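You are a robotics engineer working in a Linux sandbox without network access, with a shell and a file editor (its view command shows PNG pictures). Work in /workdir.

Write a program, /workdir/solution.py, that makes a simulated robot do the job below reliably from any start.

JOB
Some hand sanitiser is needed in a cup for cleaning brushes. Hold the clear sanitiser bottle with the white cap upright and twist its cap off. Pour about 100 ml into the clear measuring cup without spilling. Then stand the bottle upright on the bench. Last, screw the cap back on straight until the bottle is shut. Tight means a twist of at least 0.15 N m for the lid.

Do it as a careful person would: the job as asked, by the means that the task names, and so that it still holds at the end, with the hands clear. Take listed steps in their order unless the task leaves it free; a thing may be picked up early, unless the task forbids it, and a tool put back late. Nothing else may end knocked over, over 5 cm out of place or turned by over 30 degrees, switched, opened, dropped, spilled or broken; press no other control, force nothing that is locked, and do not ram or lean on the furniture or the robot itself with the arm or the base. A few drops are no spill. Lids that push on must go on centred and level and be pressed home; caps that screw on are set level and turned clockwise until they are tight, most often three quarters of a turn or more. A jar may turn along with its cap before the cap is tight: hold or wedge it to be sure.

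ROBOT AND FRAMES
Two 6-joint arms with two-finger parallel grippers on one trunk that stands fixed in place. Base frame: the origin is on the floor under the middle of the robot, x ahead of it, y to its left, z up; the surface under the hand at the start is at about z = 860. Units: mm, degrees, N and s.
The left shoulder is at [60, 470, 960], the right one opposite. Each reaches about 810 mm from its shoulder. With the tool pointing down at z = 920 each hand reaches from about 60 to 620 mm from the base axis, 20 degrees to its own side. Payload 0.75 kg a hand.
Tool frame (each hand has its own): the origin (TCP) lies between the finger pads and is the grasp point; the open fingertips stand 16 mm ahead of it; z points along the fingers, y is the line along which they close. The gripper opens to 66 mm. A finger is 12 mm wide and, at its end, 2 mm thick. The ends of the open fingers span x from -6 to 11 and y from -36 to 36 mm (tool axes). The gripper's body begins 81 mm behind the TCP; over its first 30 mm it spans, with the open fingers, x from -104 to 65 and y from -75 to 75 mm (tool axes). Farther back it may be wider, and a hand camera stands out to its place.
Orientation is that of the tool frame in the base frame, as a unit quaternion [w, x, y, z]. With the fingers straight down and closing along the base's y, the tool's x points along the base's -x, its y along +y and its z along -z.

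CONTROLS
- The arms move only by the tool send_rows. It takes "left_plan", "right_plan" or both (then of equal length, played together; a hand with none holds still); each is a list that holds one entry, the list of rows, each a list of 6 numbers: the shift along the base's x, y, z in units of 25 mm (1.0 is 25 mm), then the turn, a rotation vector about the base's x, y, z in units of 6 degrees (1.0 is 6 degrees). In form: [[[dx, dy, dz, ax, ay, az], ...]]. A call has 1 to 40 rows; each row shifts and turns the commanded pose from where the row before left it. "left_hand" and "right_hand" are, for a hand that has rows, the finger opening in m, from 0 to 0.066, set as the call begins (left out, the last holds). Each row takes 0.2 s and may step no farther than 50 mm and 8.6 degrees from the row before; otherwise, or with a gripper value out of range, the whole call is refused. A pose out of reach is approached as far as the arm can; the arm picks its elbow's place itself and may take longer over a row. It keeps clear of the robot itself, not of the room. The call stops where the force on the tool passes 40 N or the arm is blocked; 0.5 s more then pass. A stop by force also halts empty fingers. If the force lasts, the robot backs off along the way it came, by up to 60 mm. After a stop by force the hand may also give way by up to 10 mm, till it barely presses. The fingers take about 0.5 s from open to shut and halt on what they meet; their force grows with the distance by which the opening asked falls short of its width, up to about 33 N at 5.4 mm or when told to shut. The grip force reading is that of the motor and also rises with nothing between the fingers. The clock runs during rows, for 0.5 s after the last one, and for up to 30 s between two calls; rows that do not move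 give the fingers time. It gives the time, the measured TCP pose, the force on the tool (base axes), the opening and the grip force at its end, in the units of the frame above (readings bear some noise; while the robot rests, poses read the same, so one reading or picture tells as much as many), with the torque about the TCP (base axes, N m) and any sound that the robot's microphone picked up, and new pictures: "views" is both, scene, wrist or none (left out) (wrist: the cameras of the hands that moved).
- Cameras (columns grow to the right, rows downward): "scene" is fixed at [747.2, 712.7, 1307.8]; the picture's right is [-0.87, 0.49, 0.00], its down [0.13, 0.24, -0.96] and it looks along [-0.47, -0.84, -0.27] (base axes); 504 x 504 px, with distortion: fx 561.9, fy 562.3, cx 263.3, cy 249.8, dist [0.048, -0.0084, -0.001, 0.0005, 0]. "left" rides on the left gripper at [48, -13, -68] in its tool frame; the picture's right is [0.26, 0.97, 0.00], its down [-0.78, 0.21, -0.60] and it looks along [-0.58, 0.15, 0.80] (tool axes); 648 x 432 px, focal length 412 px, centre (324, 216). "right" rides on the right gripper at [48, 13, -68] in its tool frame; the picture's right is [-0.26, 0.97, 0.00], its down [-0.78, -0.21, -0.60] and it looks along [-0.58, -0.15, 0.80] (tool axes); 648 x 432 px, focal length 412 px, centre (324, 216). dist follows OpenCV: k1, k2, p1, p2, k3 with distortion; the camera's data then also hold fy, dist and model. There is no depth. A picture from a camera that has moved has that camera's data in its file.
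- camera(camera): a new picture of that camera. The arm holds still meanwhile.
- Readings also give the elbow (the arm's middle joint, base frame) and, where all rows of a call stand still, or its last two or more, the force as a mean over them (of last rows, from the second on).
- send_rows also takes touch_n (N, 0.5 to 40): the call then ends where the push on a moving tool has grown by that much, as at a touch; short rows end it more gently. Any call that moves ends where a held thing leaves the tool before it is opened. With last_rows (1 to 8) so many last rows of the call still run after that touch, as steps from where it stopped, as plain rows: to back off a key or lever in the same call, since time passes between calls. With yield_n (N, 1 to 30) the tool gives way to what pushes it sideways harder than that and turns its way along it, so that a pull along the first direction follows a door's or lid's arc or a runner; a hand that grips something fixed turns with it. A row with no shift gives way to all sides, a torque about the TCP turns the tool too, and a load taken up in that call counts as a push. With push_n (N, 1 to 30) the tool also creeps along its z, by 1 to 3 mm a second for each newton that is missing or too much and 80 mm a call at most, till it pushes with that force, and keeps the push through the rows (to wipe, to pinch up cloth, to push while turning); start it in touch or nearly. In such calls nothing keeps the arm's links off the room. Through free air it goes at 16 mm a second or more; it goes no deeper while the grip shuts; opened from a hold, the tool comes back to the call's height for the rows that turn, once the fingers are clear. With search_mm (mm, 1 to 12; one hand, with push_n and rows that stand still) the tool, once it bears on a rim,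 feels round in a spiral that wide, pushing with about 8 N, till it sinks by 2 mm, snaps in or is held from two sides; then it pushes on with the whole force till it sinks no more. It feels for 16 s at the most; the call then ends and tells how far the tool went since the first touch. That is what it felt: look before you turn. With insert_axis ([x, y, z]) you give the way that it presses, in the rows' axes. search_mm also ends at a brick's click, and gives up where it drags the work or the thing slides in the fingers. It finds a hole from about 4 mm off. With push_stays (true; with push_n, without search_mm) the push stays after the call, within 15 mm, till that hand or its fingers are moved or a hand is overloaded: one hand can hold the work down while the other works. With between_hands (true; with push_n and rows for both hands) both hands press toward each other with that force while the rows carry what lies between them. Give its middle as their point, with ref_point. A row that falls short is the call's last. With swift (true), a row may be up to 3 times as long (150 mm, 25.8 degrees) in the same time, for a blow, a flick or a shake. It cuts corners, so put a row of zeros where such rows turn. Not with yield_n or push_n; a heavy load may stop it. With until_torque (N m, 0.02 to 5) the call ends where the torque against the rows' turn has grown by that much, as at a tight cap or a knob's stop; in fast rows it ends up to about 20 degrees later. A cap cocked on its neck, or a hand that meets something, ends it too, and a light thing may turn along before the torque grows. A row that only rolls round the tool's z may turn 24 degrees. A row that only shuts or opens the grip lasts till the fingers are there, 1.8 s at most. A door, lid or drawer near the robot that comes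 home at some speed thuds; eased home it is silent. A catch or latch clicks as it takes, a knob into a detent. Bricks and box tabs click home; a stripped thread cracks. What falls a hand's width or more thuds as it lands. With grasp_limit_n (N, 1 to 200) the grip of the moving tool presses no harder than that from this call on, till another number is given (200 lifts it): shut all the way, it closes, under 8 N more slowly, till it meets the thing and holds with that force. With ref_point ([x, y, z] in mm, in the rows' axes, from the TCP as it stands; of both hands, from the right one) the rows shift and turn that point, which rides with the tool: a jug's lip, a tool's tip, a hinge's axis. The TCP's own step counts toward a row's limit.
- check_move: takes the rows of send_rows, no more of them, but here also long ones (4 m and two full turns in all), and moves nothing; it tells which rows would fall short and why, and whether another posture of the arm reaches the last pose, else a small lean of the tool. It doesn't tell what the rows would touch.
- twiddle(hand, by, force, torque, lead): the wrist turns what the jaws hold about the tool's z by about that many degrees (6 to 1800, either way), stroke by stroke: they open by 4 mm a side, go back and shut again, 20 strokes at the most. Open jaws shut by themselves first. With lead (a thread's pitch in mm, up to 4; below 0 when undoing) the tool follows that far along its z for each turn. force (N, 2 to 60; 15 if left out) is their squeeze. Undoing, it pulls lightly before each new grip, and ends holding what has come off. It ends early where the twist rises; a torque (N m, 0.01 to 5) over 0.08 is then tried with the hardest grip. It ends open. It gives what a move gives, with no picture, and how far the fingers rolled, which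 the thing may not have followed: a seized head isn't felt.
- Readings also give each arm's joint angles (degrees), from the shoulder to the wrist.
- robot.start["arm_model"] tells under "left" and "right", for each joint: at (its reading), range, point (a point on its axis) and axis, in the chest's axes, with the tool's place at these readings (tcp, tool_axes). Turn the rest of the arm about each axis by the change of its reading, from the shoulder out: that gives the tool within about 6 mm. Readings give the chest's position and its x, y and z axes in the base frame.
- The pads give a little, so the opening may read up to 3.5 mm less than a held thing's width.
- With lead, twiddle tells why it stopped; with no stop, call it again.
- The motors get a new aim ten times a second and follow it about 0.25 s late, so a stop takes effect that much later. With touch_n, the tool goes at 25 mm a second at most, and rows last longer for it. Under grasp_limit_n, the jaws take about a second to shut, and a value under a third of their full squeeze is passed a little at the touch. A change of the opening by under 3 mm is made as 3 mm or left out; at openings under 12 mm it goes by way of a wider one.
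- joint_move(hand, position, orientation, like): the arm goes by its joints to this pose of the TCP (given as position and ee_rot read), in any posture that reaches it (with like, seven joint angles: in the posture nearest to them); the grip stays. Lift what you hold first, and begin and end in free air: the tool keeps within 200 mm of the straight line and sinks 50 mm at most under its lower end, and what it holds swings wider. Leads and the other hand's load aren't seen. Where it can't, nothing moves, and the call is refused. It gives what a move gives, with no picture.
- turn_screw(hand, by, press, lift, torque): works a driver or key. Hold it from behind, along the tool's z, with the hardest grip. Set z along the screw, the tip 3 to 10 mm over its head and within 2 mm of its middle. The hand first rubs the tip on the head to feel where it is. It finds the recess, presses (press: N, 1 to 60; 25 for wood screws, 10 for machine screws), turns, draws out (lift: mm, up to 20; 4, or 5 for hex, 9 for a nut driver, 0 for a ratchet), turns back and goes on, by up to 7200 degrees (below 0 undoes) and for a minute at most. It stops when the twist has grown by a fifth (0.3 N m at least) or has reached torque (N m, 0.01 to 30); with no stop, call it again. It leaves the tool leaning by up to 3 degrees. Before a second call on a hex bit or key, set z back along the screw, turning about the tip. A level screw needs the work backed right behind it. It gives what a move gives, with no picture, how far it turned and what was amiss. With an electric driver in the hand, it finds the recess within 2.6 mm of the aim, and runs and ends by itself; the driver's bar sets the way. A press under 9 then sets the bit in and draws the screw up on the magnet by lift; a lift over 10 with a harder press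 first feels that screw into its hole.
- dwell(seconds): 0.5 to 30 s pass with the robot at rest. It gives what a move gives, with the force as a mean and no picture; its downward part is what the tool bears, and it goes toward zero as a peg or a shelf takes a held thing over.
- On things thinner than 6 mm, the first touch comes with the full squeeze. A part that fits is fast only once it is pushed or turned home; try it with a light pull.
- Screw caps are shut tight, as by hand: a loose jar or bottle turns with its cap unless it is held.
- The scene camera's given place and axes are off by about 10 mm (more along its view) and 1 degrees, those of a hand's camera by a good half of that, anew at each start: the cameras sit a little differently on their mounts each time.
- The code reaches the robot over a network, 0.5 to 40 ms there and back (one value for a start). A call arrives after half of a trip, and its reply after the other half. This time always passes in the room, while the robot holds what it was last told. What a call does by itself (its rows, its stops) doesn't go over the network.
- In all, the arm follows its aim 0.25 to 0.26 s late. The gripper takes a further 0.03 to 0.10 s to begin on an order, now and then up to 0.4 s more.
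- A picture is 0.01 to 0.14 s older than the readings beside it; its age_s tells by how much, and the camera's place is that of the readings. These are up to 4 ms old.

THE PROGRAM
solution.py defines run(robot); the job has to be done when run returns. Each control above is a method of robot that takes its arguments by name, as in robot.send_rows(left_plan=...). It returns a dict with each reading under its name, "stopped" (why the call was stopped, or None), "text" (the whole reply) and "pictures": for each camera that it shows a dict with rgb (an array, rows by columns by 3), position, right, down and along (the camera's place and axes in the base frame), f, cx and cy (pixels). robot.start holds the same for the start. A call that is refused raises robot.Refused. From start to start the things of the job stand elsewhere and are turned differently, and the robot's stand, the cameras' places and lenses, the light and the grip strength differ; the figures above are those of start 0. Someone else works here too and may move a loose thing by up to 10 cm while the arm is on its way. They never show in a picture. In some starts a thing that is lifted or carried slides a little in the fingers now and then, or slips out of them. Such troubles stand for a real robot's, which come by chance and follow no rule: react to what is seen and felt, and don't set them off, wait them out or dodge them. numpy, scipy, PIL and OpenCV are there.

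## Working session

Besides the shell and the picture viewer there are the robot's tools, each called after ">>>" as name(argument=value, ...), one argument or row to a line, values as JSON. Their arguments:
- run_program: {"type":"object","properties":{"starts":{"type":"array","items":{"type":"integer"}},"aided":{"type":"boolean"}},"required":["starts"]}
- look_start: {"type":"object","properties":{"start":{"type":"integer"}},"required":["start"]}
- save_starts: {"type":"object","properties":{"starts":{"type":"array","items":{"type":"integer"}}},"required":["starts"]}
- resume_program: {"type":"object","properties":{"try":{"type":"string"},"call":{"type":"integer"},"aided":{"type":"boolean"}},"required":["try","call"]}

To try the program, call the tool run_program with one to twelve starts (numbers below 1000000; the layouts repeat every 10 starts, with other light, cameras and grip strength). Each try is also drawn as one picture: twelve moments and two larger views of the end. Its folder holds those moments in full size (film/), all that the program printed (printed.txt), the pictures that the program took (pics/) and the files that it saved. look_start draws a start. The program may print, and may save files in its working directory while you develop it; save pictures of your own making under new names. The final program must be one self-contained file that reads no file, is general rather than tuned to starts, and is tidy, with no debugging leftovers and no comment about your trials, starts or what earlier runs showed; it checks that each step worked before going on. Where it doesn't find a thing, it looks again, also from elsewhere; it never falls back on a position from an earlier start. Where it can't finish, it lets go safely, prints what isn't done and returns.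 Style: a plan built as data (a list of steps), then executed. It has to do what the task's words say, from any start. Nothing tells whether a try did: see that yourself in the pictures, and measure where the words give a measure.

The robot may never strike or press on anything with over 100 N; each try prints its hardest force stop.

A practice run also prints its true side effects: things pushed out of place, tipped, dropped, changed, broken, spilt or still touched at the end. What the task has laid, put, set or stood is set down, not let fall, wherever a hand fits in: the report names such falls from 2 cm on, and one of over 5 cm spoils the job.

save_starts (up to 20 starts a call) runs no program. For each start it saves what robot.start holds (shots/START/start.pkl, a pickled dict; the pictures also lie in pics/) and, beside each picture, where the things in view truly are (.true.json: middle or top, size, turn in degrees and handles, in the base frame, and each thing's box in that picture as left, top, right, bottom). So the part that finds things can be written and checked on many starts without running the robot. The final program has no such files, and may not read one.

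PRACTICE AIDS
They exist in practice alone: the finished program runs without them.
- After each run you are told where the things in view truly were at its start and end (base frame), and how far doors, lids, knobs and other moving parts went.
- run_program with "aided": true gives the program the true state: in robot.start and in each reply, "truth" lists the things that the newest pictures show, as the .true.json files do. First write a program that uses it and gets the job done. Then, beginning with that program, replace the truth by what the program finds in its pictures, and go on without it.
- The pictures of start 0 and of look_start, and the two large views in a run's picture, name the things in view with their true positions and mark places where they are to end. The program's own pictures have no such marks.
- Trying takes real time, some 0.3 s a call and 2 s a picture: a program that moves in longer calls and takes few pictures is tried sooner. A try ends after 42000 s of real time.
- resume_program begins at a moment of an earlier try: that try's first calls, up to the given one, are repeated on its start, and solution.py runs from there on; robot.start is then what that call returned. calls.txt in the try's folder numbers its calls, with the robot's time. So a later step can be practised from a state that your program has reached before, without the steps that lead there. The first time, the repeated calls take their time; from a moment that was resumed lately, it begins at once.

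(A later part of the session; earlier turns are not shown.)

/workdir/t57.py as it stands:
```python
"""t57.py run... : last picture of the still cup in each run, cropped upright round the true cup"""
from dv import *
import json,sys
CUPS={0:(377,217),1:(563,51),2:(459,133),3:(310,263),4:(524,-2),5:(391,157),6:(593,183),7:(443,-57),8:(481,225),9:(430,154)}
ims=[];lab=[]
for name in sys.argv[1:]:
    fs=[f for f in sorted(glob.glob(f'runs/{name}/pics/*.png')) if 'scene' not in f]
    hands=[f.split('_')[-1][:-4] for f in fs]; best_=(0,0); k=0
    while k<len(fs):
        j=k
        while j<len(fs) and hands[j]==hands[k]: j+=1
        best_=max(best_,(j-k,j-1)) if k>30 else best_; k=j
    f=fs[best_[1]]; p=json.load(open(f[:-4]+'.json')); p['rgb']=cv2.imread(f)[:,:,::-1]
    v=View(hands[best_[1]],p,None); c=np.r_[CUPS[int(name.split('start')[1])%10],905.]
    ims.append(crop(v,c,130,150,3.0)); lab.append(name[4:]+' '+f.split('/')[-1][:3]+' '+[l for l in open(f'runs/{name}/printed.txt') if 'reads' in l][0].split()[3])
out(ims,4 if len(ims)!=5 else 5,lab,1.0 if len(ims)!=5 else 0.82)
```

>>> run_program(
  starts=[80,81,82,83,84],
  aided=false,
)

```text
start 80: the program ran to its end; ended at 255 s after 220 calls; force stops 0; side effects: none; picture: runs/027_start80/film.png
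truly, at the start (base frame, mm): sanitiser bottle middle [448.0, -17.0, 949.0], turned -29.0 degrees; mixing cup middle [377.0, 217.0, 908.0], turned 45.0 degrees; pouring bench top [650.0, 100.0, 860.0], turned -90.0 degrees; lid middle [448.0, -17.0, 1033.0], turned -29.0 degrees
truly, at the end (base frame, mm): sanitiser bottle middle [304.0, 75.0, 949.0], turned -11.0 degrees; mixing cup middle [377.0, 217.0, 908.0], turned 45.0 degrees; pouring bench top [650.0, 100.0, 860.0], turned -90.0 degrees; lid middle [304.0, 75.0, 1034.0], turned 37.0 degrees
truly, parts that move: turntable dial turns from 0 (shut) to 120 (open) degrees: 0 at the start, 0 to 0 on the way, 0 at the end; pouring turntable plate turns from 0 (shut) to 360 (open) degrees: -0 at the start, -0 to -0 on the way, -0 at the end; pouring bench b one drawer slides from 0 (shut) to 400 (open) mm: 0 at the start, 0 to 0 on the way, 0 at the end; pouring bench b two drawer slides from 0 (shut) to 400 (open) mm: 0 at the start, 0 to 0 on the way, 0 at the end
The cup reads 98 ml of the 100 wanted.
All steps are done.

start 81: the program ran to its end; ended at 277 s after 255 calls; force stops 0; side effects: none; picture: runs/027_start81/film.png
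truly, at the start (base frame, mm): sanitiser bottle middle [553.0, -86.0, 949.0], turned 78.0 degrees; mixing cup middle [563.0, 51.0, 908.0], turned 9.0 degrees; pouring bench top [700.0, 150.0, 860.0], turned -90.0 degrees; lid middle [553.0, -86.0, 1033.0], turned 78.0 degrees
truly, at the end (base frame, mm): sanitiser bottle middle [329.0, 97.0, 949.0], turned 95.0 degrees; mixing cup middle [563.0, 51.0, 908.0], turned 9.0 degrees; lid middle [329.0, 97.0, 1034.0], turned 145.0 degrees
truly, parts that move: turntable dial turns from 0 (shut) to 120 (open) degrees: 0 at the start, 0 to 0 on the way, 0 at the end; pouring turntable plate turns from 0 (shut) to 360 (open) degrees: -0 at the start, -0 to -0 on the way, -0 at the end; pouring bench b one drawer slides from 0 (shut) to 400 (open) mm: 0 at the start, 0 to 0 on the way, 0 at the end; pink paint pump slides from 0 (shut) to 22 (open) mm: -0 at the start, -0 to -0 on the way, -0 at the end; pouring bench b two drawer slides from 0 (shut) to 400 (open) mm: 0 at the start, 0 to 0 on the way, 0 at the end
Trying to stand the bottle where both hands reach it: the bottle has slid in the fingers.
Trying to pour 100 ml: the bottle has slid in the fingers.
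The cup reads 100 ml of the 100 wanted.
All steps are done.

start 82: the program ran to its end; ended at 271 s after 234 calls; force stops 0; side effects: none; picture: runs/027_start82/film.png
truly, at the start (base frame, mm): sanitiser bottle middle [489.0, -224.0, 949.0], turned -110.0 degrees; mixing cup middle [459.0, 133.0, 908.0], turned -71.0 degrees; pouring bench top [700.0, 200.0, 860.0], turned -90.0 degrees; lid middle [489.0, -224.0, 1033.0], turned -110.0 degrees; mixing cup middle [590.0, 426.0, 908.0], turned 90.0 degrees
truly, at the end (base frame, mm): sanitiser bottle middle [336.0, 101.0, 949.0], turned -78.0 degrees; mixing cup middle [459.0, 133.0, 908.0], turned -71.0 degrees; pouring bench top [700.0, 200.0, 860.0], turned -90.0 degrees; lid middle [336.0, 101.0, 1034.0], turned -28.0 degrees; mixing cup middle [590.0, 426.0, 908.0], turned 90.0 degrees
truly, parts that move: turntable dial turns from 0 (shut) to 120 (open) degrees: 0 at the start, 0 to 0 on the way, 0 at the end; pouring turntable plate turns from 0 (shut) to 360 (open) degrees: -0 at the start, -0 to -0 on the way, -0 at the end; pouring bench b one drawer slides from 0 (shut) to 400 (open) mm: 0 at the start, 0 to 0 on the way, 0 at the end; pouring bench b two drawer slides from 0 (shut) to 400 (open) mm: 0 at the start, 0 to 0 on the way, 0 at the end
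Trying to screw the cap on: the cap does not sink onto the neck.
The cup reads 100 ml of the 100 wanted.
All steps are done.

start 83: the program ran to its end; ended at 252 s after 220 calls; force stops 0; side effects: none; picture: runs/027_start83/film.png
truly, at the start (base frame, mm): sanitiser bottle middle [350.0, -19.0, 949.0], turned -78.0 degrees; mixing cup middle [310.0, 263.0, 908.0], turned 20.0 degrees; pouring bench top [700.0, 150.0, 860.0], turned -90.0 degrees; lid middle [350.0, -19.0, 1033.0], turned -78.0 degrees; mixing cup middle [518.0, 420.0, 908.0], turned 90.0 degrees; mixing cup middle [458.0, 540.0, 908.0], turned 90.0 degrees
truly, at the end (base frame, mm): sanitiser bottle middle [364.0, 131.0, 949.0], turned -76.0 degrees; mixing cup middle [310.0, 263.0, 908.0], turned 20.0 degrees; pouring bench top [700.0, 150.0, 860.0], turned -90.0 degrees; lid middle [364.0, 131.0, 1033.0], turned -26.0 degrees; mixing cup middle [518.0, 420.0, 908.0], turned 90.0 degrees; mixing cup middle [458.0, 540.0, 908.0], turned 90.0 degrees
truly, parts that move: pouring bench b one drawer slides from 0 (shut) to 400 (open) mm: 0 at the start, 0 to 0 on the way, 0 at the end; pouring bench b two drawer slides from 0 (shut) to 400 (open) mm: 0 at the start, 0 to 0 on the way, 0 at the end; pouring bench a one drawer slides from 0 (shut) to 400 (open) mm: 0 at the start, 0 to 0 on the way, 0 at the end
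The cup reads 103 ml of the 100 wanted.
All steps are done.

start 84: the program ran to its end; ended at 231 s after 203 calls; force stops 0; side effects: none; picture: runs/027_start84/film.png
truly, at the start (base frame, mm): sanitiser bottle middle [369.0, -111.0, 949.0], turned 83.0 degrees; mixing cup middle [524.0, -2.0, 908.0], turned -13.0 degrees; pouring bench top [650.0, 100.0, 860.0], turned -90.0 degrees; lid middle [369.0, -111.0, 1033.0], turned 83.0 degrees
truly, at the end (base frame, mm): sanitiser bottle middle [350.0, -105.0, 949.0], turned 79.0 degrees; mixing cup middle [524.0, -2.0, 908.0], turned -13.0 degrees; pouring bench top [650.0, 100.0, 860.0], turned -90.0 degrees; lid middle [350.0, -105.0, 1034.0], turned 142.0 degrees
truly, parts that move: turntable dial turns from 0 (shut) to 120 (open) degrees: 0 at the start, 0 to 0 on the way, 0 at the end; pouring turntable plate turns from 0 (shut) to 360 (open) degrees: -0 at the start, -0 to -0 on the way, -0 at the end; pouring bench b one drawer slides from 0 (shut) to 400 (open) mm: 0 at the start, 0 to 0 on the way, 0 at the end; pouring bench c one drawer slides from 0 (shut) to 400 (open) mm: 0 at the start, 0 to 0 on the way, 0 at the end
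The cup reads 95 ml of the 100 wanted.
All steps are done.
```

```bash
cd /workdir && cmp solution.py bak/final_026.py && echo unchanged && python3 t57.py 026_start7{5,6,7,8,9} && cp view/a.png view/b1.png && python3 t57.py 027_start8{0,1,2,3,4} && cp view/a.png view/b2.png && python3 - <<'EOF'
import cv2,numpy as np,glob
a,b=cv2.imread('view/b1.png'),cv2.imread('view/b2.png'); cv2.imwrite('view/cups.png',np.vstack([a,b]))
ims=[]
for d in sorted(glob.glob('runs/026_start*')+glob.glob('runs/027_start*')):
    im=cv2.imread(d+'/film.png'); h,w=im.shape[:2]
    c=im[600:1000,120:520].copy(); cv2.putText(c,d[-7:],(5,20),0,0.7,(0,0,255),2); ims.append(c)
cv2.imwrite('view/ends.png',np.vstack([np.hstack(ims[:5]),np.hstack(ims[5:])]))
EOF
```

```text
unchanged
```

View /workdir/view/cups.png

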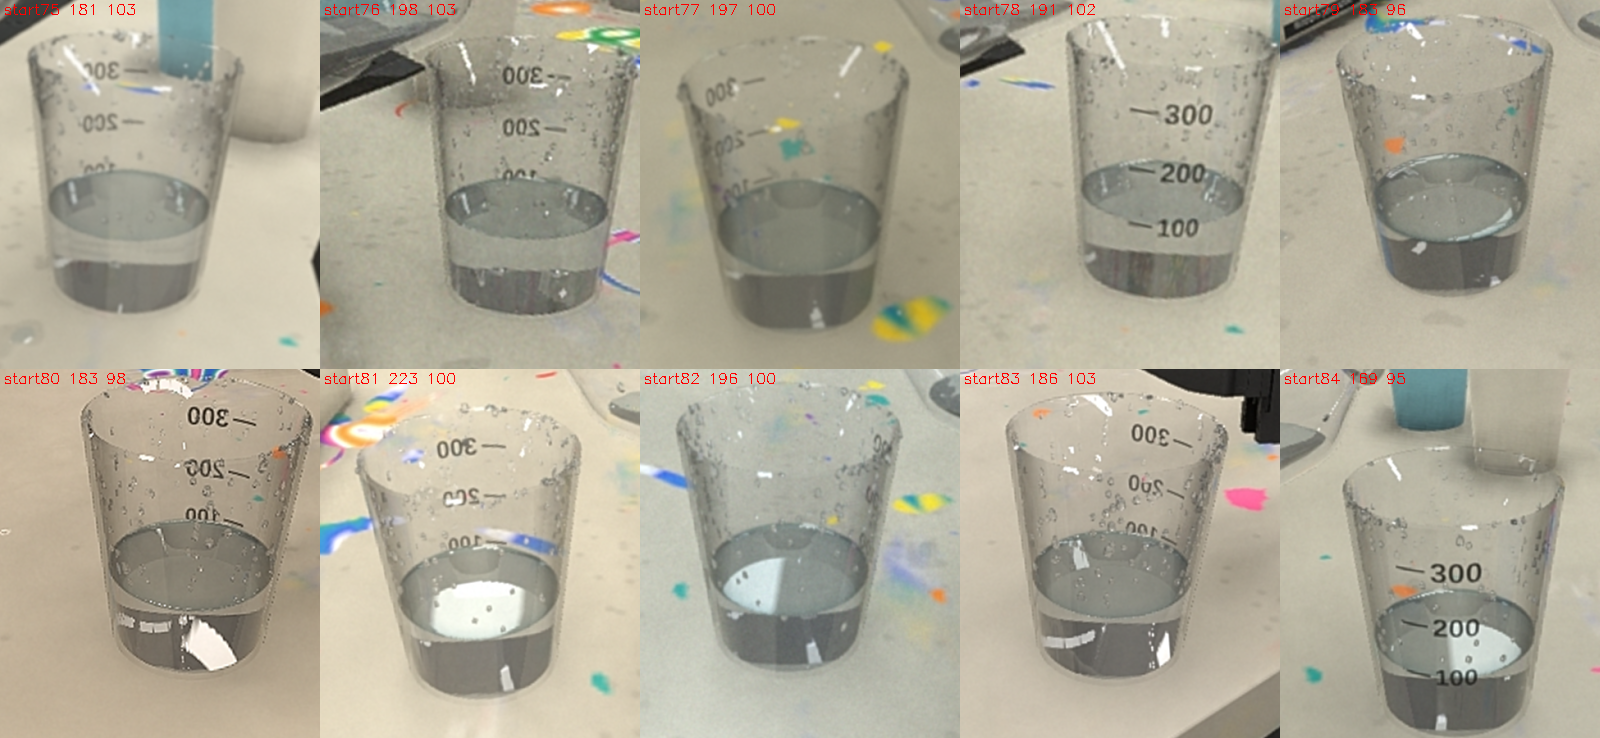

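View /workdir/view/ends.png

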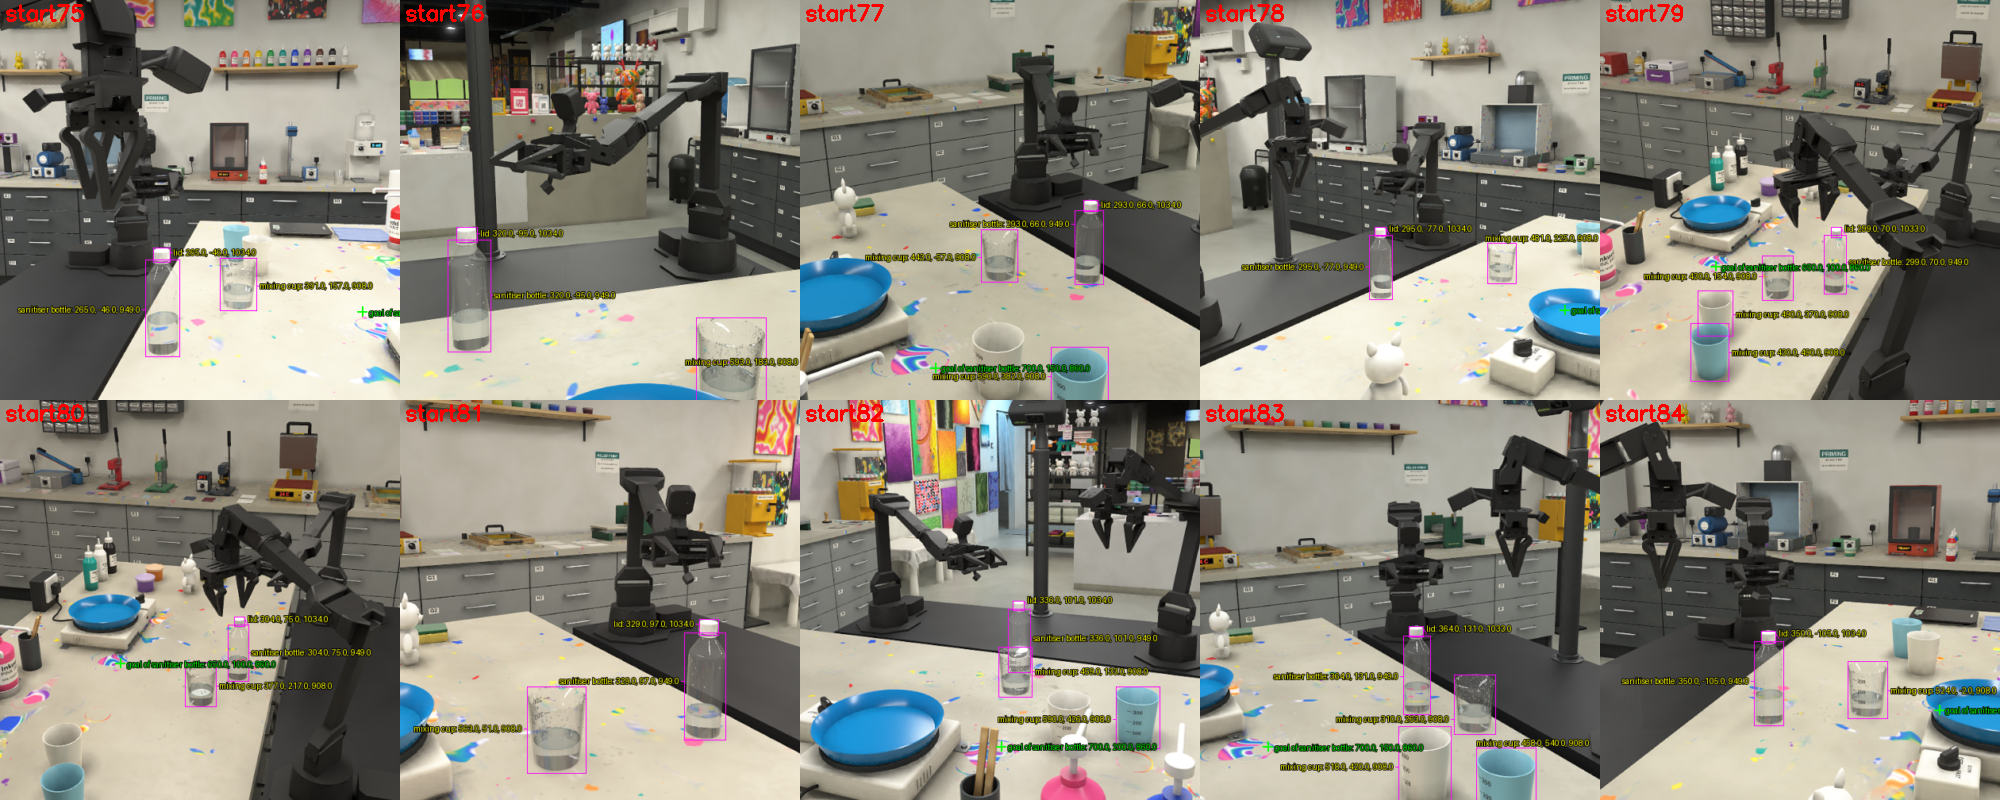

